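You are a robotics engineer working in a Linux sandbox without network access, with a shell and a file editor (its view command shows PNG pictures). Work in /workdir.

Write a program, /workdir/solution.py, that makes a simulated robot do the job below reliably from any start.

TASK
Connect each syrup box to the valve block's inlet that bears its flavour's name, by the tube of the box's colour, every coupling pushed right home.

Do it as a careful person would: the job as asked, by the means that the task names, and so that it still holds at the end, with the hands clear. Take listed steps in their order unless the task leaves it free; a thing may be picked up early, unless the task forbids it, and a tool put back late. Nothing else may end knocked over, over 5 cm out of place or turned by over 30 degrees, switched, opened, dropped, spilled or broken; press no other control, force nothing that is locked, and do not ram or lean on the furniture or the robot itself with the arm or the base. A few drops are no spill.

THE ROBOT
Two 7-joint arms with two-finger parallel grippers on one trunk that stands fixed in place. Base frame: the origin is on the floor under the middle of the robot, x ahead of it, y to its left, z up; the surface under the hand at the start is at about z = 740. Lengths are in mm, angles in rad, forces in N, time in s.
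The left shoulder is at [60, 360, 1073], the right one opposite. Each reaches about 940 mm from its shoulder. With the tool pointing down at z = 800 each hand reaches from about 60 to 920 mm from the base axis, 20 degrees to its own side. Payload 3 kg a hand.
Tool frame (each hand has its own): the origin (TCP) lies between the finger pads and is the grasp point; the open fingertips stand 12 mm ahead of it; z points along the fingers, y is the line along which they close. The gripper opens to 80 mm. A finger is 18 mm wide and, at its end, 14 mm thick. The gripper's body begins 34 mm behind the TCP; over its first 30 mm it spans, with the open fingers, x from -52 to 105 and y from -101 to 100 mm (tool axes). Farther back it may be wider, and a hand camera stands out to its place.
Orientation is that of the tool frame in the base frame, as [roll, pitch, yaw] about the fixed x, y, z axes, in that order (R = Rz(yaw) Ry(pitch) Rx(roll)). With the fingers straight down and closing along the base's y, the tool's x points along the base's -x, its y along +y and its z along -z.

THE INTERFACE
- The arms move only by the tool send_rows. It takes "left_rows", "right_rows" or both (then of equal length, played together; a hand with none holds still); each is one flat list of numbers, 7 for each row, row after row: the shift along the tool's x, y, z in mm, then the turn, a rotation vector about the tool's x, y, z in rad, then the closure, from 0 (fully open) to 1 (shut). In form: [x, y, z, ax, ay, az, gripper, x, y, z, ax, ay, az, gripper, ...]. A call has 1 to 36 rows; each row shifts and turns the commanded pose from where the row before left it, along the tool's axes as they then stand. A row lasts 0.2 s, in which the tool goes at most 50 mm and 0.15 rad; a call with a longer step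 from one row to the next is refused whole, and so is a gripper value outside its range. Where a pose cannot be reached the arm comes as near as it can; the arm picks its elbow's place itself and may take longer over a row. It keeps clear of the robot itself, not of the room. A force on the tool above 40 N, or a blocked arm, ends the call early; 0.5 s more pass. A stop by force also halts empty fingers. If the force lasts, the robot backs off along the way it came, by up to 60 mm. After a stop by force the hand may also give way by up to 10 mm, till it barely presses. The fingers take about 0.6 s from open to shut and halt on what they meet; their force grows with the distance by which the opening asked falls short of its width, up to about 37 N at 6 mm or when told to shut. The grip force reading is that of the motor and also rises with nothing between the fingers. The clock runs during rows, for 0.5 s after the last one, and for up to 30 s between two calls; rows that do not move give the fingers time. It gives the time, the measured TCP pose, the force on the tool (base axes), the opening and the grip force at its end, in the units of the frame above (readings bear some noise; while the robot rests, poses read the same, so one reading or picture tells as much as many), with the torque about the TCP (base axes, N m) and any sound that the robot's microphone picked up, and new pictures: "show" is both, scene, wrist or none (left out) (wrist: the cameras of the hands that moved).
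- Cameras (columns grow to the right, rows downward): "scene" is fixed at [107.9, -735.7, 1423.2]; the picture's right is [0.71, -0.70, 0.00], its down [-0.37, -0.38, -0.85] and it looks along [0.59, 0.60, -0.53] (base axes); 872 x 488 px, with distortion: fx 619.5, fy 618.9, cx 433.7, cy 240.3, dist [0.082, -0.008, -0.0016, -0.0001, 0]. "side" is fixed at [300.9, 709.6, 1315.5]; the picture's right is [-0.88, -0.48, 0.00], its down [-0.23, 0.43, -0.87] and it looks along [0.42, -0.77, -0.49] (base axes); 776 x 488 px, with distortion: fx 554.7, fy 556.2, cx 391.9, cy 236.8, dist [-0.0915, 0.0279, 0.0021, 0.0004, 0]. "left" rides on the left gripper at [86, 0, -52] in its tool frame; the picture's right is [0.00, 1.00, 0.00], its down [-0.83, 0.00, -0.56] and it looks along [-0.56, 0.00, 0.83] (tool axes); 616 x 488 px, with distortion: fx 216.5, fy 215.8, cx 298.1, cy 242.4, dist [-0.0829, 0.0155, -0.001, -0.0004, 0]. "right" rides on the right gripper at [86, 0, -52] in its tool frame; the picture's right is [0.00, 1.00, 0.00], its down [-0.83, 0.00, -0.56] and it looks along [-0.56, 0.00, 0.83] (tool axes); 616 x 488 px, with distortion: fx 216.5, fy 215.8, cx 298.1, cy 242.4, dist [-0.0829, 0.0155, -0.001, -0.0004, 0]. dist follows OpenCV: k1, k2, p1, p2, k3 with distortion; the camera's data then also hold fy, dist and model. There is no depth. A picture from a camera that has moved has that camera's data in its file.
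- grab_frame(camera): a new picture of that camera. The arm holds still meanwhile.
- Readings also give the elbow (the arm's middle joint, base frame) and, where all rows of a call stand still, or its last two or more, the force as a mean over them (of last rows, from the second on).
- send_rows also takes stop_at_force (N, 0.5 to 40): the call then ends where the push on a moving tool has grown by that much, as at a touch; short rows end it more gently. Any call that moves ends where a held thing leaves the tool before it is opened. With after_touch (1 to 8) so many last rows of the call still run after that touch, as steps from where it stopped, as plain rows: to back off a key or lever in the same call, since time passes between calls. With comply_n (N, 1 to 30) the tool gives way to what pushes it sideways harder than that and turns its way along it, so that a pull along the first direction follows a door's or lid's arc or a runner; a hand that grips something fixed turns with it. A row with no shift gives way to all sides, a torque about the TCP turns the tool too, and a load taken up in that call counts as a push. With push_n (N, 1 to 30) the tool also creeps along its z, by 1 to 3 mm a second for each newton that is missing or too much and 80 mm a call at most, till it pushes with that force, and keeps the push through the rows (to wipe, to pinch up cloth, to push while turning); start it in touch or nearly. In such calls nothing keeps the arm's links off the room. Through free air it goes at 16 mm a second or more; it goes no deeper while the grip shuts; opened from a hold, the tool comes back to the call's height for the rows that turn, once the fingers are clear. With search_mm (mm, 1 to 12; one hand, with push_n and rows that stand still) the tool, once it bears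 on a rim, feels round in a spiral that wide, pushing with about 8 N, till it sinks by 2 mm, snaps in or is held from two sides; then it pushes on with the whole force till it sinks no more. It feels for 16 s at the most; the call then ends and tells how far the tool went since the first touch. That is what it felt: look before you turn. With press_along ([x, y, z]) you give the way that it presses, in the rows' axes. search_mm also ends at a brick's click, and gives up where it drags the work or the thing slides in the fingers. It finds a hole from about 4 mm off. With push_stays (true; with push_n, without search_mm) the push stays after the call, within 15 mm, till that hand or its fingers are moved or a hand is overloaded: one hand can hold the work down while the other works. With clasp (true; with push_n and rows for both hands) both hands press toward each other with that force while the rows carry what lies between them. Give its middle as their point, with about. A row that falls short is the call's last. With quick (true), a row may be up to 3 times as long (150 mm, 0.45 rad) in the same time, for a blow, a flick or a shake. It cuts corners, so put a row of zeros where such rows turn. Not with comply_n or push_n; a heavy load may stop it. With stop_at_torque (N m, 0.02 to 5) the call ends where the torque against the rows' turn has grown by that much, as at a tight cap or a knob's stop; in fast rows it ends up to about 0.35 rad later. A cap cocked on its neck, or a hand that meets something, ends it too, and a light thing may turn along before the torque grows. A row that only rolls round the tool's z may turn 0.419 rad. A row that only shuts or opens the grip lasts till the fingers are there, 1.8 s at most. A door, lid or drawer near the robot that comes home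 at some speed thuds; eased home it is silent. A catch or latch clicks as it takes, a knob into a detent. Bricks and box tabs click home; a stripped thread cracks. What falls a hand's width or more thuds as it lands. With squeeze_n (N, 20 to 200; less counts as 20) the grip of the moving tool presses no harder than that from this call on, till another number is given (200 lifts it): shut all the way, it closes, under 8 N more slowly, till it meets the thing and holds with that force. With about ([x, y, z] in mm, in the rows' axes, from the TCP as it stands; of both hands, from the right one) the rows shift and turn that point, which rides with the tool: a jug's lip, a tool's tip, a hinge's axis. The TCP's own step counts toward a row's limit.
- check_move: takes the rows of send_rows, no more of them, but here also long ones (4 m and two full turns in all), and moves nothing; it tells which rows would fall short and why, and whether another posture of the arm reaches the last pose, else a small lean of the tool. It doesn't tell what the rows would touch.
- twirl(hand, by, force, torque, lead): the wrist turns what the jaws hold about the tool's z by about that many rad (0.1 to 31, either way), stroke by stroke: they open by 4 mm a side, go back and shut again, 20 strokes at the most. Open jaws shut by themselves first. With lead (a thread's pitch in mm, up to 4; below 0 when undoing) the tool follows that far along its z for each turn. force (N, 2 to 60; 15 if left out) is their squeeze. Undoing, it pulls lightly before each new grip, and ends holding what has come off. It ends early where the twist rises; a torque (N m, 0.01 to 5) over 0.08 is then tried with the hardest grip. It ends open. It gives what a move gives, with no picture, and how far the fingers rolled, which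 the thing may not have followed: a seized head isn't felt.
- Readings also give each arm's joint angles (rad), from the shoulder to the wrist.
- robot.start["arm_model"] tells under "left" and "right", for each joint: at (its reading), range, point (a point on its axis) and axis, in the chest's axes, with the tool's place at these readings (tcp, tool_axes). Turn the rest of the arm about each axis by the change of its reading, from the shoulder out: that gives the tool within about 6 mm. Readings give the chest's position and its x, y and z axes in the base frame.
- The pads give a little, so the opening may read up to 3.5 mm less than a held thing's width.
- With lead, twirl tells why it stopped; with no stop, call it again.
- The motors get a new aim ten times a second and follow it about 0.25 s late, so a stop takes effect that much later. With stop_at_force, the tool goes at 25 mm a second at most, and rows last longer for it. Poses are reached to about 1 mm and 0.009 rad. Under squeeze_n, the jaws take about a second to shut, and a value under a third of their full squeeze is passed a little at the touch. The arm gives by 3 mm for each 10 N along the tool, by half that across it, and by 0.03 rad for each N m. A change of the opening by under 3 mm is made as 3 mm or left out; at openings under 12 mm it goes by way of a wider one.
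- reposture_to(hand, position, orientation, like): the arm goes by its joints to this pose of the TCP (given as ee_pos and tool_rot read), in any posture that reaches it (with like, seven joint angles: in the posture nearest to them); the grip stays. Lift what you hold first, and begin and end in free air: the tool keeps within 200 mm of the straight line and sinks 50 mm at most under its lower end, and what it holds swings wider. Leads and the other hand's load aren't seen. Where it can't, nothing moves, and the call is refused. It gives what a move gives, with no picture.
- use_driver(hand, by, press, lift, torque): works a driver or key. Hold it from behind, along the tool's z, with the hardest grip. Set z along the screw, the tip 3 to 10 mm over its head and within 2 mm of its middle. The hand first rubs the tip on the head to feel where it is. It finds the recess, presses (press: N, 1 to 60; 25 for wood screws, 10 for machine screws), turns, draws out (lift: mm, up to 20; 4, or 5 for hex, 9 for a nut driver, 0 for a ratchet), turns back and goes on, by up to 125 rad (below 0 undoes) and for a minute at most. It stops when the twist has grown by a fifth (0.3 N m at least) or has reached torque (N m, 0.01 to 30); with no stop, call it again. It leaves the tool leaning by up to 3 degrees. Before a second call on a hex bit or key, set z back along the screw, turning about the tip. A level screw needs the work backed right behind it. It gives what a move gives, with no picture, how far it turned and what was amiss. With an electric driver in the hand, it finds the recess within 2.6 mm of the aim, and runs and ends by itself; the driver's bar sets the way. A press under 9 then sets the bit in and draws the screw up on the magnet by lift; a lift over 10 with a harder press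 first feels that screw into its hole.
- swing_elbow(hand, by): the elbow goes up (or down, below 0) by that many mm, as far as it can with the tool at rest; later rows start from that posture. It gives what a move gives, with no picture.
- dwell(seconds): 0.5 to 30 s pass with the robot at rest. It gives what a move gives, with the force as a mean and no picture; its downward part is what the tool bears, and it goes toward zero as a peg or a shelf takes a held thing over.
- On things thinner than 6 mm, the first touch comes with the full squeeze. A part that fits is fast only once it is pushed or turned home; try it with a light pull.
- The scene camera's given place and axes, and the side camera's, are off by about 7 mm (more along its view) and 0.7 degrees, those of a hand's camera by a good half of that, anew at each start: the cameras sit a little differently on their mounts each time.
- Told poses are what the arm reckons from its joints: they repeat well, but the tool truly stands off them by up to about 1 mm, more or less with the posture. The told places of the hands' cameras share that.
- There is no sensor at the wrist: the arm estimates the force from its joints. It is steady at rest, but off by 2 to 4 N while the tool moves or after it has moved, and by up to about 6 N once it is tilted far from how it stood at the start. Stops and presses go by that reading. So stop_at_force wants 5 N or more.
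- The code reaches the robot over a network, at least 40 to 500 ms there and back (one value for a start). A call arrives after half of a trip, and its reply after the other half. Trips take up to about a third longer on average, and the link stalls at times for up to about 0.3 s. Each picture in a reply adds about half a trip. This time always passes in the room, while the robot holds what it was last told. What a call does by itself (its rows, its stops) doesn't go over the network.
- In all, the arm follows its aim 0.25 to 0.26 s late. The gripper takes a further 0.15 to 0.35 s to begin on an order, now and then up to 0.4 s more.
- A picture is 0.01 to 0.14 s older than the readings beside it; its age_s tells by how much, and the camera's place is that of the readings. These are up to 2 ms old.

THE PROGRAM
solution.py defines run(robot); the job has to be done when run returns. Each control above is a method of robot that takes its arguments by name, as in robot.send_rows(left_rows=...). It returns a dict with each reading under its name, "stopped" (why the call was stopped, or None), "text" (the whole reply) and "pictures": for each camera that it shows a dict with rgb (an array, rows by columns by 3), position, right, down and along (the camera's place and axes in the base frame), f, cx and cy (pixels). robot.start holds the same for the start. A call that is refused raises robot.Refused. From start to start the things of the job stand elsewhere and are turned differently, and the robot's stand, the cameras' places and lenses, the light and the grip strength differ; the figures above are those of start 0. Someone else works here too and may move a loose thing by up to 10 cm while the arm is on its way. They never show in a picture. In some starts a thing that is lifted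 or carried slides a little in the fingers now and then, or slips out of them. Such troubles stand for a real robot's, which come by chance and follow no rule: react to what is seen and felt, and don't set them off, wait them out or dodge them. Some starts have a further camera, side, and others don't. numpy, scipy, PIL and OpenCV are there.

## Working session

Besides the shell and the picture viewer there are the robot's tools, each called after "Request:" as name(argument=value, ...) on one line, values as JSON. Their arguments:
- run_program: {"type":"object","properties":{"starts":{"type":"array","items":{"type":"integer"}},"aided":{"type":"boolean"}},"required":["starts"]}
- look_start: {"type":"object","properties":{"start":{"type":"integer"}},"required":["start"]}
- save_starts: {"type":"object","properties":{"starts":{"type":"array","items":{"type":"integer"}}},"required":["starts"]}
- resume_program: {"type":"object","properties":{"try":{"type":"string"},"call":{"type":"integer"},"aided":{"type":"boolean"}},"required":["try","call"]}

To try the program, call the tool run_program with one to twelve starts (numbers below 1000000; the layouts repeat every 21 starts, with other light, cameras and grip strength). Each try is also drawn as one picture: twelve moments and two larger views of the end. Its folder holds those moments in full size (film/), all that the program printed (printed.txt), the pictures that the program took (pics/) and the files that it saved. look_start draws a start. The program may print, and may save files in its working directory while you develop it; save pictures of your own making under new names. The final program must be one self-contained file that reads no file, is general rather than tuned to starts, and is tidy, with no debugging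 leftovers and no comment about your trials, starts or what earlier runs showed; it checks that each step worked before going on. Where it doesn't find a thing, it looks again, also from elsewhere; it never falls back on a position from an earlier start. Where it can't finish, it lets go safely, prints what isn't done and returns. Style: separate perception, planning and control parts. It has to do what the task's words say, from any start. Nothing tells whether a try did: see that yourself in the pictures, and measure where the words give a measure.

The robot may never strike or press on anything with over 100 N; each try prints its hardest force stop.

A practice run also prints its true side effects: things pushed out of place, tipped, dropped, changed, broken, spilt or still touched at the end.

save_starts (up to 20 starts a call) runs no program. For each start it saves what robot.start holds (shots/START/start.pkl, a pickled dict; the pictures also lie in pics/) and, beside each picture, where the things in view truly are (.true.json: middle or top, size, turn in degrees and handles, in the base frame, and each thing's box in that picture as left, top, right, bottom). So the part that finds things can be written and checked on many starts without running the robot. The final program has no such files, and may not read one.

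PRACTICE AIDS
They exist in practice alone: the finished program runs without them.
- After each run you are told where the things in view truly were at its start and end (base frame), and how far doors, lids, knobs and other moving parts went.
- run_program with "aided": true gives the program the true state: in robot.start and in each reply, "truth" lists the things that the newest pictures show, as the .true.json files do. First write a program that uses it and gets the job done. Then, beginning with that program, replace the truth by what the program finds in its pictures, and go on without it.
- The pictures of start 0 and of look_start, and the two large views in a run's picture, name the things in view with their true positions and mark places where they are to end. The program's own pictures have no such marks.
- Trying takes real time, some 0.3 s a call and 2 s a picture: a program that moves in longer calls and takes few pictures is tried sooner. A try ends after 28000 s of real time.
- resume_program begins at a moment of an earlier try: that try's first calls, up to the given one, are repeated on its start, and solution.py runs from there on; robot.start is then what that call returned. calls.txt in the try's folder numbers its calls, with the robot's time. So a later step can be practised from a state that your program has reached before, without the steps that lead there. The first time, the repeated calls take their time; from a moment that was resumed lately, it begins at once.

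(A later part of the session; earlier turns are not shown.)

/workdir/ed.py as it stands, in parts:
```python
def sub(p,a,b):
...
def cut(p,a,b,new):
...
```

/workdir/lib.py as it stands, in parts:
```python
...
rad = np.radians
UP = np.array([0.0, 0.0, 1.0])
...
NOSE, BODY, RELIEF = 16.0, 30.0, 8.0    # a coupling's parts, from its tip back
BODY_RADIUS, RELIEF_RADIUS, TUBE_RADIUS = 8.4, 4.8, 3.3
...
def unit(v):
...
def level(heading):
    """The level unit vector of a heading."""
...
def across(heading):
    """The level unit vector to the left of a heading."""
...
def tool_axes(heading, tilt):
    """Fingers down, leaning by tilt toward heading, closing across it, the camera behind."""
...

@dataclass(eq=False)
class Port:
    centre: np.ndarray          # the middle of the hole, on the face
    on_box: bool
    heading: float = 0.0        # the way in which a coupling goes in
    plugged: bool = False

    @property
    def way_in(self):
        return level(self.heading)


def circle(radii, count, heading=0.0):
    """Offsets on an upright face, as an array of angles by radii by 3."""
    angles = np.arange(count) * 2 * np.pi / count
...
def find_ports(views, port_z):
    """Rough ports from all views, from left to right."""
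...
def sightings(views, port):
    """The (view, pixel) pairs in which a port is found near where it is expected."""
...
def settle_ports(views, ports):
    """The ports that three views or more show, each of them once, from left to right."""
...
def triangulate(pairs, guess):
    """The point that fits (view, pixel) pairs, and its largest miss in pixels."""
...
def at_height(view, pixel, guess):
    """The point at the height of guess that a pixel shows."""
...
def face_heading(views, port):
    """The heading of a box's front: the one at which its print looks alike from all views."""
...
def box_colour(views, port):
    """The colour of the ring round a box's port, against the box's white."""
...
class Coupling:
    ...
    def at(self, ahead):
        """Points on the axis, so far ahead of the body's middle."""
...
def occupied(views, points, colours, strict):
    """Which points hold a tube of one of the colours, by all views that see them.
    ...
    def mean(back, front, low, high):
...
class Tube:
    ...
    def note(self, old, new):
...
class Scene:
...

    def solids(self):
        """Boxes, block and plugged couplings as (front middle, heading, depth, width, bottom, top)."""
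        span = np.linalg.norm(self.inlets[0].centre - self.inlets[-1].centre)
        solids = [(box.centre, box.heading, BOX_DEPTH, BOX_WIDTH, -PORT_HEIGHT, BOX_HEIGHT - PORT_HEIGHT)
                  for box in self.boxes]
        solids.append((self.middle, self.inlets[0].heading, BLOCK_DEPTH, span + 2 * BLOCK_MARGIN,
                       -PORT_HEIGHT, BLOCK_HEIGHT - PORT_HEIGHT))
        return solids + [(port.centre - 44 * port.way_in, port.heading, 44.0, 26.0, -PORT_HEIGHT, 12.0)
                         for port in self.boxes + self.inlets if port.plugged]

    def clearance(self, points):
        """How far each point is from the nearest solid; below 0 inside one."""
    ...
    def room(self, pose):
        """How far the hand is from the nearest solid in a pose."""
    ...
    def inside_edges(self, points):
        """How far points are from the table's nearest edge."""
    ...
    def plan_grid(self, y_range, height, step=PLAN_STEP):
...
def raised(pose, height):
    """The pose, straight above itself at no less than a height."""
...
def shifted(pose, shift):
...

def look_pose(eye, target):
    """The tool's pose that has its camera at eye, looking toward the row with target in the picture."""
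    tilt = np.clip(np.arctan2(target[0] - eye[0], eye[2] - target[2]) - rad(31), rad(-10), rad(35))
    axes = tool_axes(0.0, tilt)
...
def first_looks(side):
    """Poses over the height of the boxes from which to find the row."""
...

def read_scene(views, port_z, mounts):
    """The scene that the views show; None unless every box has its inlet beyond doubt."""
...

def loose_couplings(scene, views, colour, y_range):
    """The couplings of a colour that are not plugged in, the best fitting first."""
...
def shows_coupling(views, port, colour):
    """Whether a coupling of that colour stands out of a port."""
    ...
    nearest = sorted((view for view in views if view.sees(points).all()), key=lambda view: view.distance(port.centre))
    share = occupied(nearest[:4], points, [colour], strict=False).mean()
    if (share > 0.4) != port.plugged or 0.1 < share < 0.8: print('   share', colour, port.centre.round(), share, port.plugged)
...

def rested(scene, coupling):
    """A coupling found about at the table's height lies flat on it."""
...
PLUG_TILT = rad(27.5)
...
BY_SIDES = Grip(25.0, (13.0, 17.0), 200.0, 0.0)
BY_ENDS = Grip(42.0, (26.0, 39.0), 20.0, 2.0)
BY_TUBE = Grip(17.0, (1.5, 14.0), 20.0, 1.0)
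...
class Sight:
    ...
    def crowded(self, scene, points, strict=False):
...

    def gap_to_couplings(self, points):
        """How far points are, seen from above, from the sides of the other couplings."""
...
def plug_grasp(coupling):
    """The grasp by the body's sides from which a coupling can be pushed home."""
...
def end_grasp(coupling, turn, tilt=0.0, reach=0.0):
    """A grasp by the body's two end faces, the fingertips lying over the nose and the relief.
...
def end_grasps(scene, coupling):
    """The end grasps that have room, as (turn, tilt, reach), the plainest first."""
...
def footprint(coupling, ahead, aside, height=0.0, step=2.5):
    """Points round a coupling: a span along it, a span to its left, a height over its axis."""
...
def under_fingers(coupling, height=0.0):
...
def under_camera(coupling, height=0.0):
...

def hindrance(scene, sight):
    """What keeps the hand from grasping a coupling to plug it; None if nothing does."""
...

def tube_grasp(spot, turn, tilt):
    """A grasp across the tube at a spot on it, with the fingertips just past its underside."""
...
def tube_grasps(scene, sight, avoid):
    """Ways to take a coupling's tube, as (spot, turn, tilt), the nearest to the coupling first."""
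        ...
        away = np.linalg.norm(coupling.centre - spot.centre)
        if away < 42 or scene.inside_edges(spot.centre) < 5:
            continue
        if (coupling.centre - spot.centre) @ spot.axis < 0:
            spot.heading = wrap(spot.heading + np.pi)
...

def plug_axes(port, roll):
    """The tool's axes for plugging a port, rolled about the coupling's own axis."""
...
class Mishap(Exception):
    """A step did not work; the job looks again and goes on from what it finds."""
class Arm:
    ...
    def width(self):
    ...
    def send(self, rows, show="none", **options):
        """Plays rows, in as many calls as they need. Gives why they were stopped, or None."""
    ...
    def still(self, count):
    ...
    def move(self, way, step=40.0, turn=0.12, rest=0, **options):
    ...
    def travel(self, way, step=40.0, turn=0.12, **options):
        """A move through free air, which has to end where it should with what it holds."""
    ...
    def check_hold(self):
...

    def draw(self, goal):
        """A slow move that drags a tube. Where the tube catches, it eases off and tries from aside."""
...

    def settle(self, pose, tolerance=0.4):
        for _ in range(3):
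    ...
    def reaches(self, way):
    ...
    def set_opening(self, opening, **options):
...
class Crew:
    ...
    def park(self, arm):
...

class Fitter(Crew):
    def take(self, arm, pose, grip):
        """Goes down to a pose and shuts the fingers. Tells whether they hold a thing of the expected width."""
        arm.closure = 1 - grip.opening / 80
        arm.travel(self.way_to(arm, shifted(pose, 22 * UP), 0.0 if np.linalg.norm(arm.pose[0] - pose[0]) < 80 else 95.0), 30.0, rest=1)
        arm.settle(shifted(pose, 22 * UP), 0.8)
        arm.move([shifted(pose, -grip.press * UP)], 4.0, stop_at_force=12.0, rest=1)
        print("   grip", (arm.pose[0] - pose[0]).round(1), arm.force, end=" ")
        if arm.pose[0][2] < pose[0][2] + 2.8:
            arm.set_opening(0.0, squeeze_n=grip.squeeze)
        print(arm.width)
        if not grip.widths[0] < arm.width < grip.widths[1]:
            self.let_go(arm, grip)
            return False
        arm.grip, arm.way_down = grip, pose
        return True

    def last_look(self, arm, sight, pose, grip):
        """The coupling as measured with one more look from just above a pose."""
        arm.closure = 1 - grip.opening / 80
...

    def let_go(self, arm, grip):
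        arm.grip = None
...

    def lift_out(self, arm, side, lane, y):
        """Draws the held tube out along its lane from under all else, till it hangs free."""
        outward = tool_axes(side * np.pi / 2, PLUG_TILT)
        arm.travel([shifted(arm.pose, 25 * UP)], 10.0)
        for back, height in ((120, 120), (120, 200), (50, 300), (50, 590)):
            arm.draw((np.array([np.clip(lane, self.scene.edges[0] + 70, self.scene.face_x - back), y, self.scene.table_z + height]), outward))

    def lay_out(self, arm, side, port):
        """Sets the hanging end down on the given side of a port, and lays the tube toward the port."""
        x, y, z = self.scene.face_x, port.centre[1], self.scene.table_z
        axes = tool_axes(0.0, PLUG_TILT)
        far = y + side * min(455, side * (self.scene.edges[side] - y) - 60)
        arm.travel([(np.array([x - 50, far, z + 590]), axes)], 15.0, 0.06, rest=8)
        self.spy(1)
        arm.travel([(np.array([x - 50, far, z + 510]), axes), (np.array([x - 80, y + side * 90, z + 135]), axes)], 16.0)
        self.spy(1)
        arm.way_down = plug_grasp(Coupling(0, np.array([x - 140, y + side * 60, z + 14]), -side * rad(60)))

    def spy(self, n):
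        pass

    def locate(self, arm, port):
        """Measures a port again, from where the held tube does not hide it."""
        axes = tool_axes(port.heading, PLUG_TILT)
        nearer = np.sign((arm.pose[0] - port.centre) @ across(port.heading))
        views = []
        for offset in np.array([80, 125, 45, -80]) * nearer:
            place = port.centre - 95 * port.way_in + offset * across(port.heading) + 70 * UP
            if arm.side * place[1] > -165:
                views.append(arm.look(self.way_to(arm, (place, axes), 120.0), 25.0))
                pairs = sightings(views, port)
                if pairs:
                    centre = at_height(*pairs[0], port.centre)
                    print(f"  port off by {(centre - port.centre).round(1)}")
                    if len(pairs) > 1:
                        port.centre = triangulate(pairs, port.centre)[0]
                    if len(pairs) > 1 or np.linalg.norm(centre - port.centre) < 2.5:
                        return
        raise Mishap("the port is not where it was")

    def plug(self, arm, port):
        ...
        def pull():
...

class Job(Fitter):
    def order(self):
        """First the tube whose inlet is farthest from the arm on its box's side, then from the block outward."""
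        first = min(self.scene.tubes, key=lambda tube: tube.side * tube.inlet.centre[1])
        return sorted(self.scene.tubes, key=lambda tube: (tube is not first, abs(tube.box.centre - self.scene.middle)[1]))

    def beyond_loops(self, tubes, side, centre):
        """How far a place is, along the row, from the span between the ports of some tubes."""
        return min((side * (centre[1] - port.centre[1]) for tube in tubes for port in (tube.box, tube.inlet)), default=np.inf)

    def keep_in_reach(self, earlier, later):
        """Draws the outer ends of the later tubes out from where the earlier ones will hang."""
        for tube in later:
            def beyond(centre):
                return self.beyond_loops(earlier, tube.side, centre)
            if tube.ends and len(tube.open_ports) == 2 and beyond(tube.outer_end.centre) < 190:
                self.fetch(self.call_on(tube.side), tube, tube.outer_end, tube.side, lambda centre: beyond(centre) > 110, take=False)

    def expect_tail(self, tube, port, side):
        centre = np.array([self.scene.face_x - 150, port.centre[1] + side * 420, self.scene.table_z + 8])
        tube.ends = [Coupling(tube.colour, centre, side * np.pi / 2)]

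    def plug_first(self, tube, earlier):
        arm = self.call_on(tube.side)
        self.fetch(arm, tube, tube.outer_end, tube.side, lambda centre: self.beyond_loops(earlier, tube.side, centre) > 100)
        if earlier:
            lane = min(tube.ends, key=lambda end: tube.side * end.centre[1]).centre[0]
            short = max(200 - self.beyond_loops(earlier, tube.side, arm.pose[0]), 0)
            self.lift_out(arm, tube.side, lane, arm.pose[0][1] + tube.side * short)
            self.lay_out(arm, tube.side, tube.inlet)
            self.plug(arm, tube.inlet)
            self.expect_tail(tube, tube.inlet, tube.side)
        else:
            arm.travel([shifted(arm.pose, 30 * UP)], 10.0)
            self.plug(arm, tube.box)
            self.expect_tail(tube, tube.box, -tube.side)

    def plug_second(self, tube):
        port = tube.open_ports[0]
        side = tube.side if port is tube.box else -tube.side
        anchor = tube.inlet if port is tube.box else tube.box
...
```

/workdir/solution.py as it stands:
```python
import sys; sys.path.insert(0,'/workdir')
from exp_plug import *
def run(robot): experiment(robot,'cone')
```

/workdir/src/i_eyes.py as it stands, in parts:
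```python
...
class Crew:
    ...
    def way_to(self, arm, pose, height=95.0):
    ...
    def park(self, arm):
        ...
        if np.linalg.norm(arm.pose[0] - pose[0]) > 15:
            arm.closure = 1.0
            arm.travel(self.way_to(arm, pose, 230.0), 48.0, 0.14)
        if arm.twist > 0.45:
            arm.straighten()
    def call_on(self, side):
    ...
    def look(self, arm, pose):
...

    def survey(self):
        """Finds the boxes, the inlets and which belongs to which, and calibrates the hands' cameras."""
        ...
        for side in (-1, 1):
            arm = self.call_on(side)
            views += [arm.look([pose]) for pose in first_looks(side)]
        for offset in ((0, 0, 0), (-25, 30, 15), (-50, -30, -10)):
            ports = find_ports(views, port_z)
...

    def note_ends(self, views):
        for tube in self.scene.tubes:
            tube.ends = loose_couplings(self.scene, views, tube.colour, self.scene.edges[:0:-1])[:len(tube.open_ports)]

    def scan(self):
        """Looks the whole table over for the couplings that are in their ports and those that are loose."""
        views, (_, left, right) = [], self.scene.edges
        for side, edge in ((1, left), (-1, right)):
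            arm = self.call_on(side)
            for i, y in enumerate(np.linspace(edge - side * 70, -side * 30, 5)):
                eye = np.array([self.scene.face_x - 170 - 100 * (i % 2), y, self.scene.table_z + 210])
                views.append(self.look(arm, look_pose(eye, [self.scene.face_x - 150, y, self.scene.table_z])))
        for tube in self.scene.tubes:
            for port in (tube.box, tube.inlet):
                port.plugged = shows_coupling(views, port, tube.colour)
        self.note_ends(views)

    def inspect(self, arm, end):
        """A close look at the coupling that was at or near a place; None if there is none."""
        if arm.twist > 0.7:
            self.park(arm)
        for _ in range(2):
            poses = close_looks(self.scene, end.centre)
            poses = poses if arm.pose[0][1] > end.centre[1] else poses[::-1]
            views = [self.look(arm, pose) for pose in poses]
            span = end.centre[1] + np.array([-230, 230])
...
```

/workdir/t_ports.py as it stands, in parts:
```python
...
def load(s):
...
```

View /workdir/view/a.jpg

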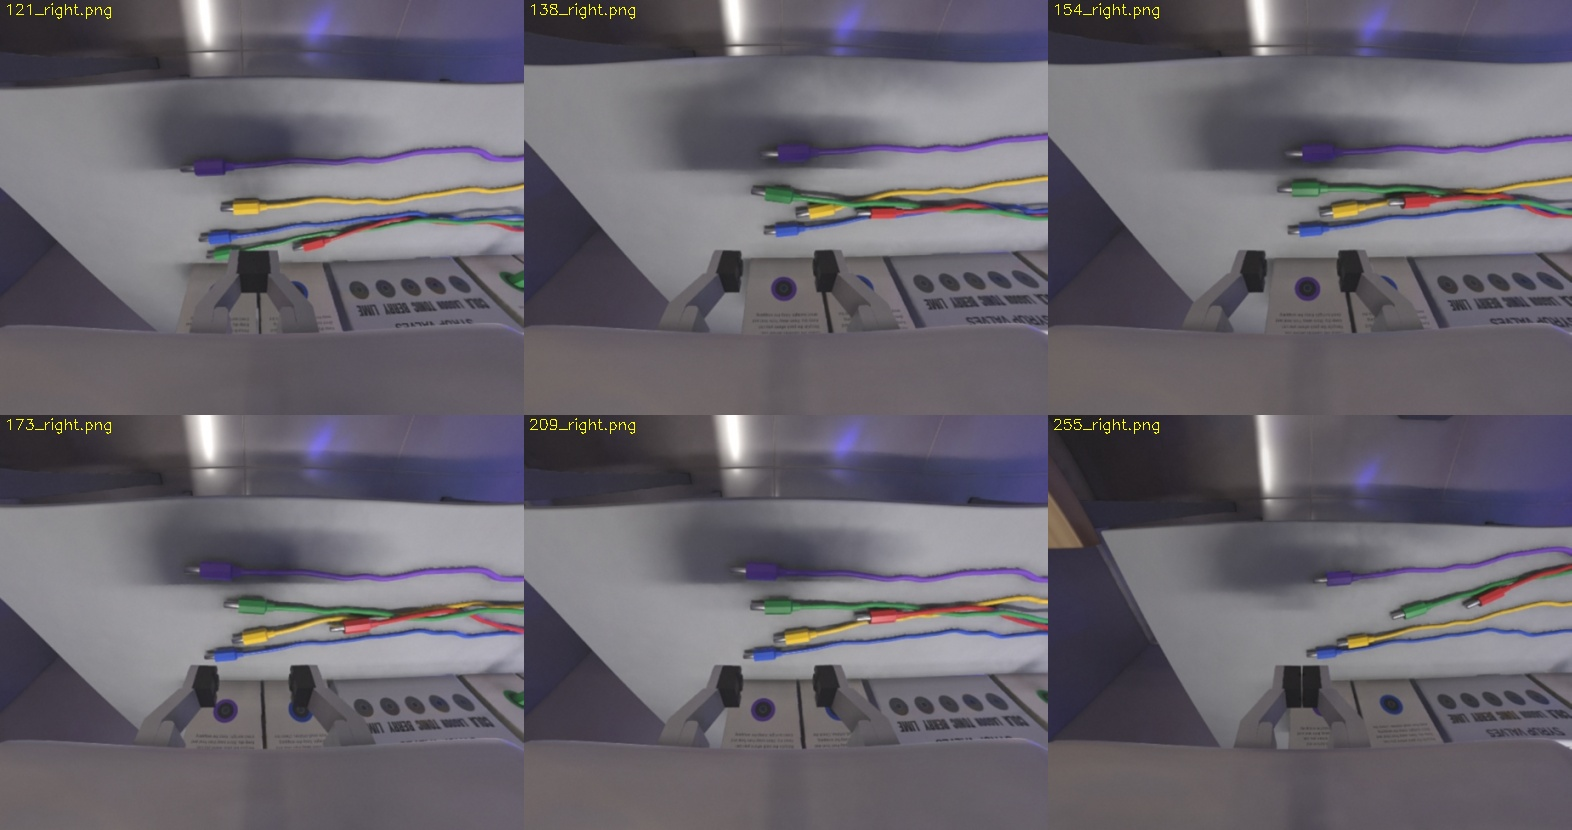

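```bash
cd /workdir; cp -r src src_v1; cat ed.py; cat build.sh; python3 - <<'E'
from ed import *
# ---- scene
sub('f_scene','''def look_pose(eye, target):''','''def backed_off(scene, pose):
    """The pose, drawn back from the row as far as the hand needs room."""
    while scene.room(pose) < 15:
        pose = shifted(pose, -10 * level(0.0))
    return pose


def look_pose(eye, target):''')
sub('f_scene','''def read_scene(''','''def box_looks(point):
    """Poses that face a box's front from well away."""
    return [(point + [-back, aside, up], tool_axes(0.0, rad(30)))
            for back, aside, up in ((190, -60, 170), (150, -20, 110), (190, 20, 110), (150, 60, 170))]


def read_scene(''')
sub('f_scene','''def loose_couplings(''','''def has_moved(views, port):
    return not any(np.linalg.norm(at_height(*pair, port.centre) - port.centre) < 3 for pair in sightings(views, port))


def place_box(scene, views, tube):
    """Finds a tube's box again by the colour of its port. Tells whether the views show it."""
    for port in settle_ports(views, find_ports(views, tube.box.centre[2])):
        if port.on_box and np.abs(np.angle(box_colour(views, port) / scene.palette)).argmin() == tube.colour:
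            for _ in range(2):
                port.centre = triangulate(sightings(views, port), port.centre)[0]
                port.heading = face_heading(views, port)
            tube.box.centre, tube.box.heading = port.centre, port.heading
            return True
    return False


def loose_couplings(''')
cut('f_scene','''    share = occupied(nearest[:4]''','''def rested(''','''    return occupied(nearest[:4], points, [colour], strict=False).mean() > 0.4


''')
sub('f_scene','''    def solids(self):''','''    def brink(self, side):
        """How far out along the row the table reaches on a side."""
        return side * self.edges[side]

    def solids(self):''')
# ---- grasps
sub('g_grasps','''@dataclass
class Sight:''','''@dataclass
class Stretch:
    """Where along the row a loose coupling should lie, measured outward on one side."""
    side: int
    least: float        # from here outward it may stay
    near: float         # between near and far it is laid when it has to be moved
    far: float

    def holds(self, coupling):
        return self.side * coupling.centre[1] > self.least


@dataclass
class Sight:''')
sub('g_grasps','''    def gap_to_couplings(self, points):''','''    def overhung(self, scene, points):
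        """Whether a tube that is plugged in passes over points on the table."""
        colours = [tube.colour for tube in scene.tubes if len(tube.open_ports) < 2 and tube.colour != self.coupling.colour]
        column = points + np.arange(0.0, 56.0, 4.0)[:, None, None] * UP
        return bool(colours) and occupied(self.views, column, colours, strict=True).sum() > 5

    def gap_to_couplings(self, points):''')
cut('g_grasps','def hindrance(','def tube_grasp(','''def pinned(scene, sight):
    """Whether a coupling lies under a plugged tube, so that to lift it would be to pull at that tube."""
    return sight.overhung(scene, footprint(sight.coupling, (-38, 38), (-10, 10)))


def hindrance(scene, sight, fussy):
    """What keeps the hand from grasping a coupling to plug it; None if nothing does."""
    coupling = sight.coupling
    if coupling.pitch > rad(3):
        return "its nose points up"
    if scene.room(plug_grasp(coupling)) < 3:
        return "it is too near the row"
    if (sight.crowded(scene, under_fingers(coupling, -4.5)).sum() > 3
            or any(sight.crowded(scene, under_fingers(coupling, height), strict=True).sum() > 5 for height in (6, 14, 24))
            or sight.gap_to_couplings(under_fingers(coupling)).min() < 0 or pinned(scene, sight)):
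        return "there is no room for the fingers"
    if fussy and any(sight.crowded(scene, under_camera(coupling, height), strict=True).sum() > 5 for height in (20, 28, 36)):
        return "there is no room for the camera"
    return None


def free_places(scene, sight, stretch, tried):
    """Where in a stretch to lay a coupling so that it can be grasped to plug, the best first.

    With each place comes whether tubes next to it have to be pushed aside.
    """
    start, side = sight.coupling, stretch.side
    nose = side if side * np.sin(start.heading) > -0.5 else -side
    middle = side * np.clip(side * start.centre[1], stretch.near, stretch.far)
    grid = scene.plan_grid((middle - 300, middle + 300), TUBE_RADIUS, 3.0)
    aloft = np.any([sight.crowded(scene, grid + height * UP, strict=True) for height in range(18, 54, 6)], axis=0)
    to_tubes, to_loops = (3.0 * ndimage.distance_transform_edt(~taken) if taken.any() else np.full(taken.shape, 1e3)
                          for taken in (sight.crowded(scene, grid), aloft))
    to_couplings = sight.gap_to_couplings(grid)

    def gap(distances, points):
        index = np.clip(np.rint((points[:, :2] - grid[0, 0, :2]) / 3).astype(int), 0, np.array(distances.shape) - 1)
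        return distances[index[:, 0], index[:, 1]].min()

    rated = []
    for centre in grid[::2, ::5].reshape(-1, 3) + (8.0 - TUBE_RADIUS) * UP:
        shift, inside = centre - start.centre, scene.inside_edges(centre)
        if inside < 50 or centre[0] > scene.face_x - 112 or not stretch.near < side * centre[1] < stretch.far:
            continue
        slant = np.clip(shift[0] / 700, -0.15, 0.15)
        place = Coupling(start.colour, centre, nose * (np.pi / 2 - slant))
        body, fingers = footprint(place, (-22, 28), (-8, 8), step=4), footprint(place, (-26, 14), (-28, 28), step=4)
        camera, spare = under_camera(place), gap(to_tubes, fingers)
        cost = (0.5 * abs(shift[0]) + max(0.6 * nose * shift[1], -1.2 * nose * shift[1]) + 1.5 * max(85 - inside, 0)
                + 2 * max(12 - spare, 0) + (spare < 6) * (15 + 6 * max(80 - inside, 0)) + 25 * max(7 - gap(to_tubes, body), 0)
                + 1.5 * max(6 - gap(to_couplings, fingers), 0) + 15 * (gap(to_couplings, camera) < 0)
                + 100 * (gap(to_loops, fingers) < 6) + 100 * (gap(to_loops, camera) < 6)
                + 80 * sum(np.linalg.norm(centre - earlier) < 35 for earlier in tried))
        rated.append((cost, len(rated), place, spare < 6))
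    return ((place, tight) for _, _, place, tight in sorted(rated) if scene.room(plug_grasp(place)) > 9)


def resting_pose(scene, y, nose, height=8.0):
    """The pose for laying down a coupling held to be plugged, with its tube straight along the row."""
    y = np.clip(y, scene.edges[-1] + 70, scene.edges[1] - 70)
    place = Coupling(0, np.array([scene.face_x - 120, y, scene.table_z + height]), nose * np.pi / 2)
    return backed_off(scene, plug_grasp(place))


''')
sub('g_grasps','''        if away < 42 or scene.inside_edges(spot.centre) < 5:
            continue
''','''        if (away < 42 or scene.inside_edges(spot.centre) < 5
                or sight.overhung(scene, footprint(spot, (-18, 18), (-23, 23), step=4))):
            continue
''')
sub('g_grasps','''def plug_axes(''','''def free_run(scene, sight, spot):
    """How far fingers that hold a tube at a spot can push it ahead before they meet a plugged tube."""
    for ahead in range(20, 130, 10):
        if sight.overhung(scene, footprint(spot, (ahead, ahead + 10), (-20, 20))):
            break
    return ahead - 15.0


def plug_axes(''')
# ---- arm
cut('h_arm','    def draw(self, goal):','    def settle(','''    def ease(self, goal):
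        """A slow move that ends where the hand or what it holds meets something. Tells whether it got there."""
        stopped = self.move([goal], 10.0, 0.05, stop_at_force=10.0)
        self.check_hold()
        return not stopped

    def draw(self, goal):
        """A slow move that drags a tube. Where the tube catches, it eases off and tries from aside."""
        for aside in ([-20, 0, 15], [-20, 0, 25], [45, 0, -10], [-45, 0, 20]):
            back = unit(self.pose[0] - goal[0] + 1e-6)
            if self.ease(goal):
                return
            print("  the tube caught", self.pose[0].round(), self.force)  #D
            self.ease(shifted(self.pose, 25 * back))
            self.ease(shifted(self.pose, aside))
        raise Mishap("the tube is caught on something")

''')
# ---- eyes
sub('i_eyes','''            arm.closure = 1.0
            arm.travel(self.way_to(arm, pose, 230.0), 48.0, 0.14)
''','''            arm.travel(self.way_to(arm, pose, 230.0), 48.0, 0.14)
''')
sub('i_eyes','''            arm = self.call_on(side)
            views += [arm.look([pose]) for pose in first_looks(side)]
''','''            arm = self.call_on(side)
            views += [arm.look([pose]) for pose in first_looks(side)]
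''')
cut('i_eyes','    def note_ends(','    def inspect(','''    def note_ends(self, views):
        """Notes the loose couplings. One too many means that a port has lost its own."""
        for tube in self.scene.tubes:
            ends = loose_couplings(self.scene, views, tube.colour, self.scene.edges[:0:-1])
            for port in (tube.box, tube.inlet):
                if port.plugged and len(ends) > len(tube.open_ports):
                    port.plugged = shows_coupling(views, port, tube.colour)
            tube.ends = ends[:len(tube.open_ports)]

    def scan(self):
        """Looks the whole table over for loose couplings and for boxes that have been moved."""
        views, x, z = [], self.scene.face_x, self.scene.table_z
        for side in (1, -1):
            arm = self.call_on(side)
            for i, y in enumerate(side * np.linspace(self.scene.brink(side) - 70, -30, 5)):
                views.append(self.look_on(arm, look_pose([x - 190 - 90 * (i % 2), y, z + 210], [x - 150, y, z])))
        self.note_ends(views)
        for tube in self.scene.tubes:
            if not tube.box.plugged and has_moved(views, tube.box):
                arm = self.call_on(tube.side)
                found = place_box(self.scene, [self.look_on(arm, pose) for pose in box_looks(tube.box.centre)], tube)
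                print("   box looked for", tube.colour, found, tube.box)  #D

''')
sub('i_eyes','''    def survey(self):''','''    def look_on(self, arm, pose):
        return self.look(arm, backed_off(self.scene, pose))

    def survey(self):''')
sub('i_eyes','views = [self.look(arm, pose) for pose in poses]','views = [self.look_on(arm, pose) for pose in poses]')
E
cat src/i_eyes.py | sed -n 1,40p
```

```text
def sub(p,a,b):
    p='/workdir/src/'+p+'.py'; s=open(p).read(); assert s.count(a)==1,(p,s.count(a),a); open(p,'w').write(s.replace(a,b))
def cut(p,a,b,new):
    p='/workdir/src/'+p+'.py'; s=open(p).read(); i=s.index(a); j=s.index(b,i) if b else len(s); open(p,'w').write(s[:i]+new+s[j:])
#!/bin/bash
cd /workdir; cat src/[a-y]_*.py > lib.py

# ---------------------------------------------------------------------------------------------
# Control: moving about and looking
# ---------------------------------------------------------------------------------------------

class Crew:
    """Both arms, and what they have seen. One arm works at a time while the other is parked."""

    def __init__(self, robot):
        self.mounts = {hand: np.zeros(6) for hand in SIDE}
        self.arms = {side: Arm(robot, hand, self.mounts) for hand, side in SIDE.items()}
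        self.scene = None

    def way_to(self, arm, pose, height=95.0):
        return route(self.scene, arm.pose, pose, height) if self.scene else [raised(arm.pose, pose[0][2]), pose]

    def park(self, arm):
        pose = np.array([500.0, arm.side * 480.0, ROUGH_TABLE_Z + 340]), tool_axes(0.0, 0.0)
        if np.linalg.norm(arm.pose[0] - pose[0]) > 15:
            arm.travel(self.way_to(arm, pose, 230.0), 48.0, 0.14)
        if arm.twist > 0.45:
            arm.straighten()

    def call_on(self, side):
        self.park(self.arms[-side])
        return self.arms[side]

    def look(self, arm, pose):
        return tint(arm.look(self.way_to(arm, pose)), self.scene.palette, self.scene.table_z)

    def look_on(self, arm, pose):
        return self.look(arm, backed_off(self.scene, pose))

    def survey(self):
        """Finds the boxes, the inlets and which belongs to which, and calibrates the hands' cameras."""
        port_z, views = ROUGH_TABLE_Z + PORT_HEIGHT, []
        for side in (-1, 1):
            arm = self.call_on(side)
            views += [arm.look([pose]) for pose in first_looks(side)]
        for offset in ((0, 0, 0), (-25, 30, 15), (-50, -30, -10)):
```

```bash
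cd /workdir; python3 - <<'E'
from ed import *
cut('j_hands','    def take(self','    def last_look','''    def take(self, arm, pose, grip):
        """Goes down to a pose and shuts the fingers. Tells whether they hold a thing of the expected width."""
        arm.closure = 1 - grip.opening / 80
        above = shifted(pose, 22 * UP)
        arm.travel(self.way_to(arm, above, 0.0 if np.linalg.norm(arm.pose[0] - pose[0]) < 80 else 95.0), 30.0, rest=1)
        arm.settle(above, 0.8)
        arm.move([shifted(pose, -grip.press * UP)], 4.0, stop_at_force=12.0, rest=1)
        miss = (arm.pose[0] - pose[0]).round(1), arm.force  #D
        if arm.pose[0][2] < pose[0][2] + 2.8:
            arm.set_opening(0.0, squeeze_n=grip.squeeze)
        print("   grip", *miss, arm.width)  #D
        if not grip.widths[0] < arm.width < grip.widths[1]:
            self.let_go(arm, grip.opening)
            return False
        arm.grip, arm.way_down = grip, pose
        return True

''')
cut('j_hands','    def let_go(','    def lift_out(','''    def let_go(self, arm, opening, rise=30.0):
        arm.grip = None
        arm.set_opening(opening)
        arm.move([shifted(arm.pose, rise * UP)], 8.0, stop_at_force=12.0)

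    def lower(self, arm, pose):
        """Carries what is held over the other tubes to a place on the table. Tells if it got down there."""
        arm.draw(raised(arm.pose, self.scene.table_z + 90))
        arm.draw(raised(pose, self.scene.table_z + 90))
        arm.move([shifted(pose, 0.5 * UP)], 5.0, stop_at_force=8.0)
        arm.check_hold()
        return arm.pose[0][2] < pose[0][2] + 3

    def move_by_ends(self, arm, sight, place, tight):
        """Moves a coupling by its end faces, pushing tubes aside with it where the place is tight."""
        for turn, tilt, reach in end_grasps(self.scene, sight.coupling)[:12]:
            pose = end_grasp(sight.coupling, turn, tilt, reach)
            goal = end_grasp(place, np.sign(turn) * np.pi / 2, min(tilt, rad(15)), reach)
            if turn * place.heading < 0 and arm.reaches(self.way_to(arm, pose) + [goal]):
                break
        else:
            return False
        print(f"  moving it to {place.centre[:2].round()} {tight} by {np.degrees([turn, tilt]).round()}")  #D
        coupling = self.last_look(arm, sight, pose, BY_ENDS)
        if not self.take(arm, end_grasp(coupling, turn, tilt, reach), BY_ENDS):
            return False
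        if self.lower(arm, goal) and tight:
            for aside in (27, -27, 0):
                arm.ease(shifted(goal, aside * across(place.heading) + UP))
        self.let_go(arm, BY_ENDS.opening)
        return True

    def move_by_tube(self, arm, sight, place, tried):
        """Moves a coupling by the tube behind it: roughly to a place or, with no place, a little way ahead."""
        for spot, turn, tilt in tube_grasps(self.scene, sight, tried)[:12]:
            if place:
                target = Coupling(spot.colour, place.at(-np.linalg.norm(sight.coupling.centre - spot.centre)), place.heading)
            else:
                run = free_run(self.scene, sight, spot)
                target = Coupling(spot.colour, spot.at(run), spot.heading)
                if run < 40:
                    continue
            pose, goal = tube_grasp(spot, turn, tilt), tube_grasp(target, turn, tilt)
            goal = shifted(goal, 3 * UP - max(8 - self.scene.room(goal), 0) * level(0.0))
            if arm.reaches(self.way_to(arm, pose) + [goal]):
                break
        else:
            return False
        print(f"  hauling it to {target.centre[:2].round()} from {spot.centre.round(1)} {np.degrees([spot.heading, turn, tilt]).round()} {bool(place)}")  #D
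        tried.append(spot.centre)
        if not self.take(arm, pose, BY_TUBE):
            return False
        if place:
            self.lower(arm, goal)
        else:
            arm.ease(shifted(pose, 3 * UP))
            arm.ease(goal)
        self.let_go(arm, BY_TUBE.opening)
        return True

    def fetch(self, arm, tube, end, stretch, take=True):
        """Brings a loose end into a stretch and, with take, grasps it there to plug it. Tells whether it was moved."""
        tried, fumbled = [], False
        for attempt in range(8):
            sight = self.inspect(arm, end)
            if sight is None:
                raise Mishap("the coupling is not where it was expected")
            end = tube.note(end, sight.coupling)
            trouble = "the fingers missed it" if fumbled else hindrance(self.scene, sight, fussy=attempt < 2)
            print(f"  coupling {tube.colour} at {end.centre.round(1)}, heading {np.degrees(end.heading):.0f} pitch {np.degrees(end.pitch):.0f}: {trouble}")  #D
            if stretch.holds(end) and not take:
                return attempt > 0
            if stretch.holds(end) and not trouble and arm.reaches(self.way_to(arm, plug_grasp(end))):
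                end = tube.note(end, self.last_look(arm, sight, plug_grasp(end), BY_SIDES))
                fumbled = not self.take(arm, plug_grasp(end), BY_SIDES)
                if fumbled:
                    continue
                arm.tip = (end.at(BODY / 2 + NOSE) - arm.pose[0]) @ arm.pose[1] * [1, 0, 1]
                return attempt > 0
            if pinned(self.scene, sight):
                self.move_by_tube(arm, sight, None, tried)
                continue
            place, tight = next(free_places(self.scene, sight, stretch, tried), (None, False))
            if place is None:
                raise Mishap("there is no place to lay the coupling")
            if self.move_by_ends(arm, sight, place, tight):
                tried.append(place.centre)
                end, fumbled = tube.note(end, place), False
            elif self.move_by_tube(arm, sight, place, tried):
                end, fumbled = tube.note(end, place), False
        raise Mishap("the coupling could not be freed")

''')
cut('j_hands','    def lift_out(',None,'''    def lift_out(self, arm, side, lane, y):
        """Draws the held tube out along its lane from under all else, till it hangs free."""
        outward = tool_axes(side * np.pi / 2, PLUG_TILT)
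        for back, height in ((120, 120), (120, 200), (50, 300), (50, 590)):
            x = np.clip(lane, self.scene.edges[0] + 70, self.scene.face_x - back)
            arm.draw(backed_off(self.scene, (np.array([x, y, self.scene.table_z + height]), outward)))

    def lay_out(self, arm, side, port):
        """Sets the hanging end down on the given side of a port, and lays the tube toward the port."""
        x, y, z = self.scene.face_x, port.centre[1], self.scene.table_z
        axes = tool_axes(0.0, PLUG_TILT)
        far = side * min(side * y + 455, self.scene.brink(side) - 60)
        while self.scene.clearance(np.array([x - 50, far, z + 100])) < 40:
            x -= 10
        arm.travel([(np.array([x - 50, far, z + 590]), axes)], 15.0, 0.06, rest=8)
        self.spy()  #D
        arm.travel([(np.array([x - 50, far, z + 510]), axes), (np.array([x - 80, y + side * 90, z + 135]), axes)], 16.0)
        self.spy()  #D
        arm.way_down = resting_pose(self.scene, y - side * 100, -side, 45.0)

    def locate(self, arm, port):
        """Measures a port again, from where the held tube does not hide it."""
        axes = tool_axes(port.heading, PLUG_TILT)
        nearer = np.sign((arm.pose[0] - port.centre) @ across(port.heading)) or arm.side
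        views = []
        for offset in np.array([80, 125, 45, -80]) * nearer:
            pose = backed_off(self.scene, (port.centre - 95 * port.way_in + offset * across(port.heading) + 70 * UP, axes))
            if arm.side * pose[0][1] > -165:
                views.append(arm.look(self.way_to(arm, pose, 120.0), 25.0))
                pairs = sightings(views, port)
                if pairs:
                    centre = at_height(*pairs[0], port.centre)
                    print(f"  port off by {(centre - port.centre).round(1)}")  #D
                    if len(pairs) > 1:
                        port.centre = triangulate(pairs, port.centre)[0]
                    if len(pairs) > 1 or np.linalg.norm(centre - port.centre) < 2.5:
                        return
        raise Mishap("the port is not where it was")

    def push_home(self, arm, port, axes, search):
        """Feels the held coupling into a port, and pushes till it snaps in. Tells whether it then stands a pull."""
        def pose(depth):
            return port.centre + depth * port.way_in - axes @ arm.tip, axes

        def depth():
            return float((arm.pose[0] - pose(0)[0]) @ port.way_in)

        def press(push, wiggle=False):
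            """Steers the force toward a straight push; the wiggle takes the friction out of it."""
            to_tool = arm.pose[1].T
            rows = [[*to_tool @ (GIVE * (arm.force - unloaded + push * port.way_in)), 0, 0, 0, 1.0]]
            rows += [[0, 0, 0, *to_tool @ (nod * across(port.heading) + shake * UP), 1.0] for nod, shake in WIGGLE if wiggle]
            arm.send(rows + arm.still(2), about=(arm.tip - 7 * to_tool @ port.way_in).tolist())
            arm.check_hold()
            log.append(f"{depth():.1f}/{(arm.force - unloaded) @ port.way_in:.0f}{'!' * ('snap' in arm.reply['text'])}")  #D
            return "snap" in arm.reply["text"]

        arm.travel([shifted(pose(-45), 25 * UP), pose(-30)], 20.0, rest=1)
        unloaded = arm.force
        if not arm.move([pose(-8)], 5.0, stop_at_force=10.0, rest=1):
            arm.settle(pose(-8))
            unloaded = arm.force
        arm.send(arm.still(3), push_n=8.0, search_mm=search, press_along=(axes.T @ port.way_in).tolist())
        snapped, found = "snap" in arm.reply["text"], depth()
        log = [f"found {depth():.1f} off {(arm.pose[0] - pose(depth())[0]).round(1)}"]  #D
        for push in (12, 15, 17, 18, 19, 20, 21, 22, 24, 26, 28):
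            if snapped or found < 3.0 or depth() > found + 11.0:
                break
            snapped = press(push, wiggle=push > 12)
        if found >= 3.0:
            press(10.0)
            press(0.0)
            press(-8.0)
        holds = snapped and (arm.force - unloaded) @ port.way_in > 4 or arm.move([pose(-30)], 3.0, stop_at_force=8.0)
        if holds:
            press(8.0)
            press(0.0)
        print('   ', *log, bool(holds))  #D
        return bool(holds)

    def plug(self, arm, port):
        for search in (6.0, 11.0):
            self.locate(arm, port)
            for roll in (0, 7, 14, 20):
                axes = plug_axes(port, -arm.side * rad(roll))
                if arm.reaches([(port.centre + depth * port.way_in - axes @ arm.tip, axes) for depth in (-30, NOSE + 15)]):
                    break
            else:
                raise Mishap("the port is out of reach")
            if self.push_home(arm, port, axes, search):
                port.plugged = True
                return self.let_go(arm, BY_SIDES.opening)
        raise Mishap("the coupling did not take in the port")

    def stand_down(self, arm):
        """Puts down what a hand holds, opens it, and takes it up out of the tubes."""
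        try:
            if arm.grip:
                for pose in self.way_to(arm, raised(arm.way_down, self.scene.table_z + 110), 110.0):
                    arm.draw(pose)
                self.lower(arm, arm.way_down)
        except Mishap as mishap:
            print(f"While putting a tube down: {mishap}.")
            if arm.grip:
                arm.ease((np.array([*arm.pose[0][:2], self.scene.table_z + 50]), arm.pose[1]))
        if arm.grip or arm.pose[0][2] < self.scene.table_z + 200:
            self.let_go(arm, BY_ENDS.opening if arm.grip is BY_ENDS else BY_SIDES.opening + 5, 70.0)
''')
sub('j_hands','class Fitter(Crew):','''GIVE = 0.28     # how far the arm yields, in mm for each N
WIGGLE = rad(2) * np.array([(1, 0), (-1, 1), (-1, -1), (1, -1), (1, 1), (-1, 1), (-1, -1), (1, -1), (0, 1)])


class Fitter(Crew):
    def spy(self):  #D
        pass  #D
  #D''')
cut('k_job','class Job(',None,'''class Job(Fitter):
    def order(self):
        """First the tube whose inlet is farthest from the arm on its box's side, then from the block outward."""
        first = min(self.scene.tubes, key=lambda tube: tube.side * tube.inlet.centre[1])
        return sorted(self.scene.tubes, key=lambda tube: (tube is not first, abs(tube.box.centre - self.scene.middle)[1]))

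    def earlier(self, tube):
        return self.order()[:self.order().index(tube)]

    def stretch(self, side, tubes, least, near, far=np.inf):
        """The stretch that begins so far out from where the loops of some tubes hang."""
        loops = max((side * port.centre[1] for tube in tubes for port in (tube.box, tube.inlet)), default=-np.inf)
        far = min(far, self.scene.brink(side) - 50)
        return Stretch(side, min(loops + least, far - 70), min(loops + near, far - 40), far)

    def keep_in_reach(self, tubes):
        """Draws the outer ends of tubes well out from where the earlier ones will hang, as one may drag another."""
        waiting = [tube for tube in reversed(tubes) if tube.ends and len(tube.open_ports) == 2]
        for _ in range(3 * len(waiting)):
            if waiting:
                tube = waiting.pop(0)
                stretch = self.stretch(tube.side, self.earlier(tube), 170, 250)
                if self.fetch(self.call_on(tube.side), tube, tube.outer_end, stretch, take=False):
                    waiting += [other for other in tubes if other.side != tube.side and other not in waiting
                                and other.ends and len(other.open_ports) == 2]

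    def expect_tail(self, tube, port, side):
        centre = np.array([self.scene.face_x - 150, port.centre[1] + side * 420, self.scene.table_z + 8])
        tube.ends = [Coupling(tube.colour, centre, side * np.pi / 2)]

    def plug_first(self, tube):
        """The first tube goes straight to its box. A later one is drawn out from under the loops, and goes to its inlet."""
        arm, side = self.call_on(tube.side), tube.side
        looped = [other for other in self.scene.tubes if len(other.open_ports) < 2]
        stretch = self.stretch(side, looped, 100, 160)
        self.fetch(arm, tube, tube.outer_end, stretch)
        y = side * max(side * arm.pose[0][1], stretch.near + 40)
        arm.way_down = resting_pose(self.scene, side * max(side * y, side * tube.box.centre[1]) + side * 40, side)
        arm.travel([shifted(arm.pose, 30 * UP)], 10.0)
        if self.earlier(tube):
            self.lift_out(arm, side, min(tube.ends, key=lambda end: side * end.centre[1]).centre[0], y)
            self.lay_out(arm, side, tube.inlet)
            self.plug(arm, tube.inlet)
            self.expect_tail(tube, tube.inlet, side)
        else:
            self.plug(arm, tube.box)
            self.expect_tail(tube, tube.box, -side)

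    def plug_second(self, tube):
        port, anchor, side = (tube.box, tube.inlet, tube.side) if tube.inlet.plugged else (tube.inlet, tube.box, -tube.side)
        arm, far = self.call_on(side), side * anchor.centre[1] + 470
        looped = [other for other in self.scene.tubes if not other.open_ports]
        self.fetch(arm, tube, tube.ends[0], self.stretch(side, looped, -np.inf, 100, far))
        arm.way_down = resting_pose(self.scene, side * (far - 20), side)
        arm.travel([shifted(arm.pose, 30 * UP)], 10.0)
        self.plug(arm, port)
        tube.ends = []

    def connect(self, tube):
        if not tube.ends:
            raise Mishap("no loose end of the tube is in sight")
        if len(tube.open_ports) == 2:
            later = self.order()[len(self.earlier(tube)) + 1:]
            self.keep_in_reach([other for other in later if other.side == tube.side or not self.earlier(tube)])
            self.save()  #D
            self.plug_first(tube)
            self.save()  #D
        self.plug_second(tube)
        self.save()  #D

    def save(self):  #D
        pass  #D
  #D
    def work(self):
        """Connects tube after tube. After a mishap, and at the end, it looks at how all things stand."""
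        tries, unsure, checked = {tube: 0 for tube in self.scene.tubes}, False, False
        for _ in range(8 * len(tries)):
            tube = next((tube for tube in self.order() if tube.open_ports and tries[tube] < 6), None)
            try:
                if unsure:
                    for arm in self.arms.values():
                        self.stand_down(arm)
                if unsure or (tube is None and not checked):
                    self.scan()
                    unsure, checked = False, True
                elif tube:
                    print("== tube", tube.colour)  #D
                    tries[tube], checked = tries[tube] + 1, False
                    self.connect(tube)
                else:
                    return
            except (Mishap, self.robot.Refused) as mishap:
                print(f"MISHAP {mishap}")
                unsure = True

    def finish(self):
        """Takes the hands away, and tells what is not done."""
        for arm in self.arms.values():
            try:
                if self.scene:
                    self.stand_down(arm)
                self.park(arm)
            except (Mishap, self.robot.Refused) as mishap:
                print(f"The {arm.hand} arm is not parked: {mishap}.")
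        if self.scene is None:
            print("Not done: no tube is connected.")
        for tube in self.scene.tubes if self.scene else []:
            for port in tube.open_ports:
                print(f"Not done: the tube of box {tube.colour + 1} from the left is not in its {'box' if port.on_box else 'inlet'}.")


def run(robot):
    job = Job(robot)
    try:
        job.survey()
        job.work()
    except (Mishap, robot.Refused) as mishap:
        print(f"Giving up: {mishap}.")
    finally:
        job.finish()
''')
sub('i_eyes','''        self.mounts = {hand''','''        self.robot, self.mounts = robot, {hand''')
E
cat > build.sh <<'E'
#!/bin/bash
# lib.py: with debug lines; final.py: without; devsol.py: self-contained with logging
cd /workdir; cat src/[a-y]_*.py > lib.py
grep -v '#D$' lib.py > final.py
(cat lib.py; cat devtail.py) > devsol.py
python3 -m pyflakes final.py 2>/dev/null; python3 -c "import ast;ast.parse(open('final.py').read())"
E
cat > devtail.py <<'E'


import sys,types,pickle,builtins
np.set_printoptions(precision=1,suppress=True,linewidth=200)
class Spy:
    def __init__(s,robot,n=0): s._r=robot; s.n=n; s.start=robot.start; s.t=robot.start['time']; s.Refused=robot.Refused
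    def __getattr__(s,k):
        f=getattr(s._r,k)
        def g(*a,**kw):
            s.n+=1; r=f(*a,**kw)
            if 'time' in r and k!='check_move': s.t=r['time']
            if r.get('stopped') and not kw.get('stop_at_force') and not kw.get('search_mm'): print('   STOP',r['stopped'][:110])
            if 'thud' in r.get('text',''): print('   THUD')
            return r
        return g
def begin(robot,state=None):
    m=types.ModuleType('lib'); sys.modules['lib']=m
    for c in (Port,Coupling,Tube,Scene,Grip): c.__module__='lib'; setattr(m,c.__name__,c)
    st=pickle.load(open(state,'rb')) if state else dict(n=0)
    spy=Spy(robot,st['n']); job=Job(spy)
    if state:
        job.mounts.update(st['mounts']); job.scene=st['scene']
        for k,a in job.arms.items(): a.closure=st['arms'][k]['closure']
    log=open('log.txt','a')
    def pr(*a,**k):
        builtins.print(f'[{spy.n} {spy.t:.0f}s]',*a,flush=True,file=log,**k)
        if a and str(a[0]).startswith(('MISHAP','Not done','Giving','While','The ')): builtins.print(f'[{spy.n}]',str(a[0])[:90])
    begin.__globals__['print']=pr
    job.spy=lambda: None
    def save():
        pickle.dump(dict(n=spy.n,mounts=job.mounts,scene=job.scene,arms={k:dict(closure=a.closure) for k,a in job.arms.items()}),open(f'state{spy.n}.pkl','wb')); pr('saved')
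    job.save=save
    return spy,job
def run(robot):
    spy,job=begin(robot,STATE)
    try:
        if not STATE:
            job.survey(); job.save()
            print(job.scene.middle,np.array(job.scene.edges),[len(t.ends) for t in job.scene.tubes])
        job.work()
    finally:
        job.finish()
STATE=None
E
./build.sh; cp devsol.py solution.py; nproc
```

```text
2
```

```bash
cd /workdir; python3 - <<'E'
from ed import *
sub('k_job','self.lift_out(arm, side, min(tube.ends, key=lambda end: side * end.centre[1]).centre[0], y)','self.lift_out(arm, side, y)')
sub('j_hands','''    def lift_out(self, arm, side, lane, y):
        """Draws the held tube out along its lane from under all else, till it hangs free."""
        outward = tool_axes(side * np.pi / 2, PLUG_TILT)
''','''    def lift_out(self, arm, side, y):
        """Draws the held tube out along its lane from under all else, till it hangs free."""
        lane, outward = arm.pose[0][0], tool_axes(side * np.pi / 2, PLUG_TILT)
''')
cut('k_job','        waiting = [tube for tube in reversed','    def expect_tail','''        tubes = [tube for tube in reversed(tubes) if tube.ends and len(tube.open_ports) == 2]
        waiting = sorted(tubes, key=lambda tube: -tube.side)
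        for _ in range(3 * len(tubes)):
            if waiting:
                tube = waiting.pop(0)
                stretch = self.stretch(tube.side, self.earlier(tube), 170, 250)
                if self.fetch(self.call_on(tube.side), tube, tube.outer_end, stretch, take=False):
                    waiting += [other for other in tubes if other.side != tube.side and other not in waiting]

''')
E
./build.sh; cp devsol.py solution.py; python3 -c "import final"
```

```text
(no output)
```

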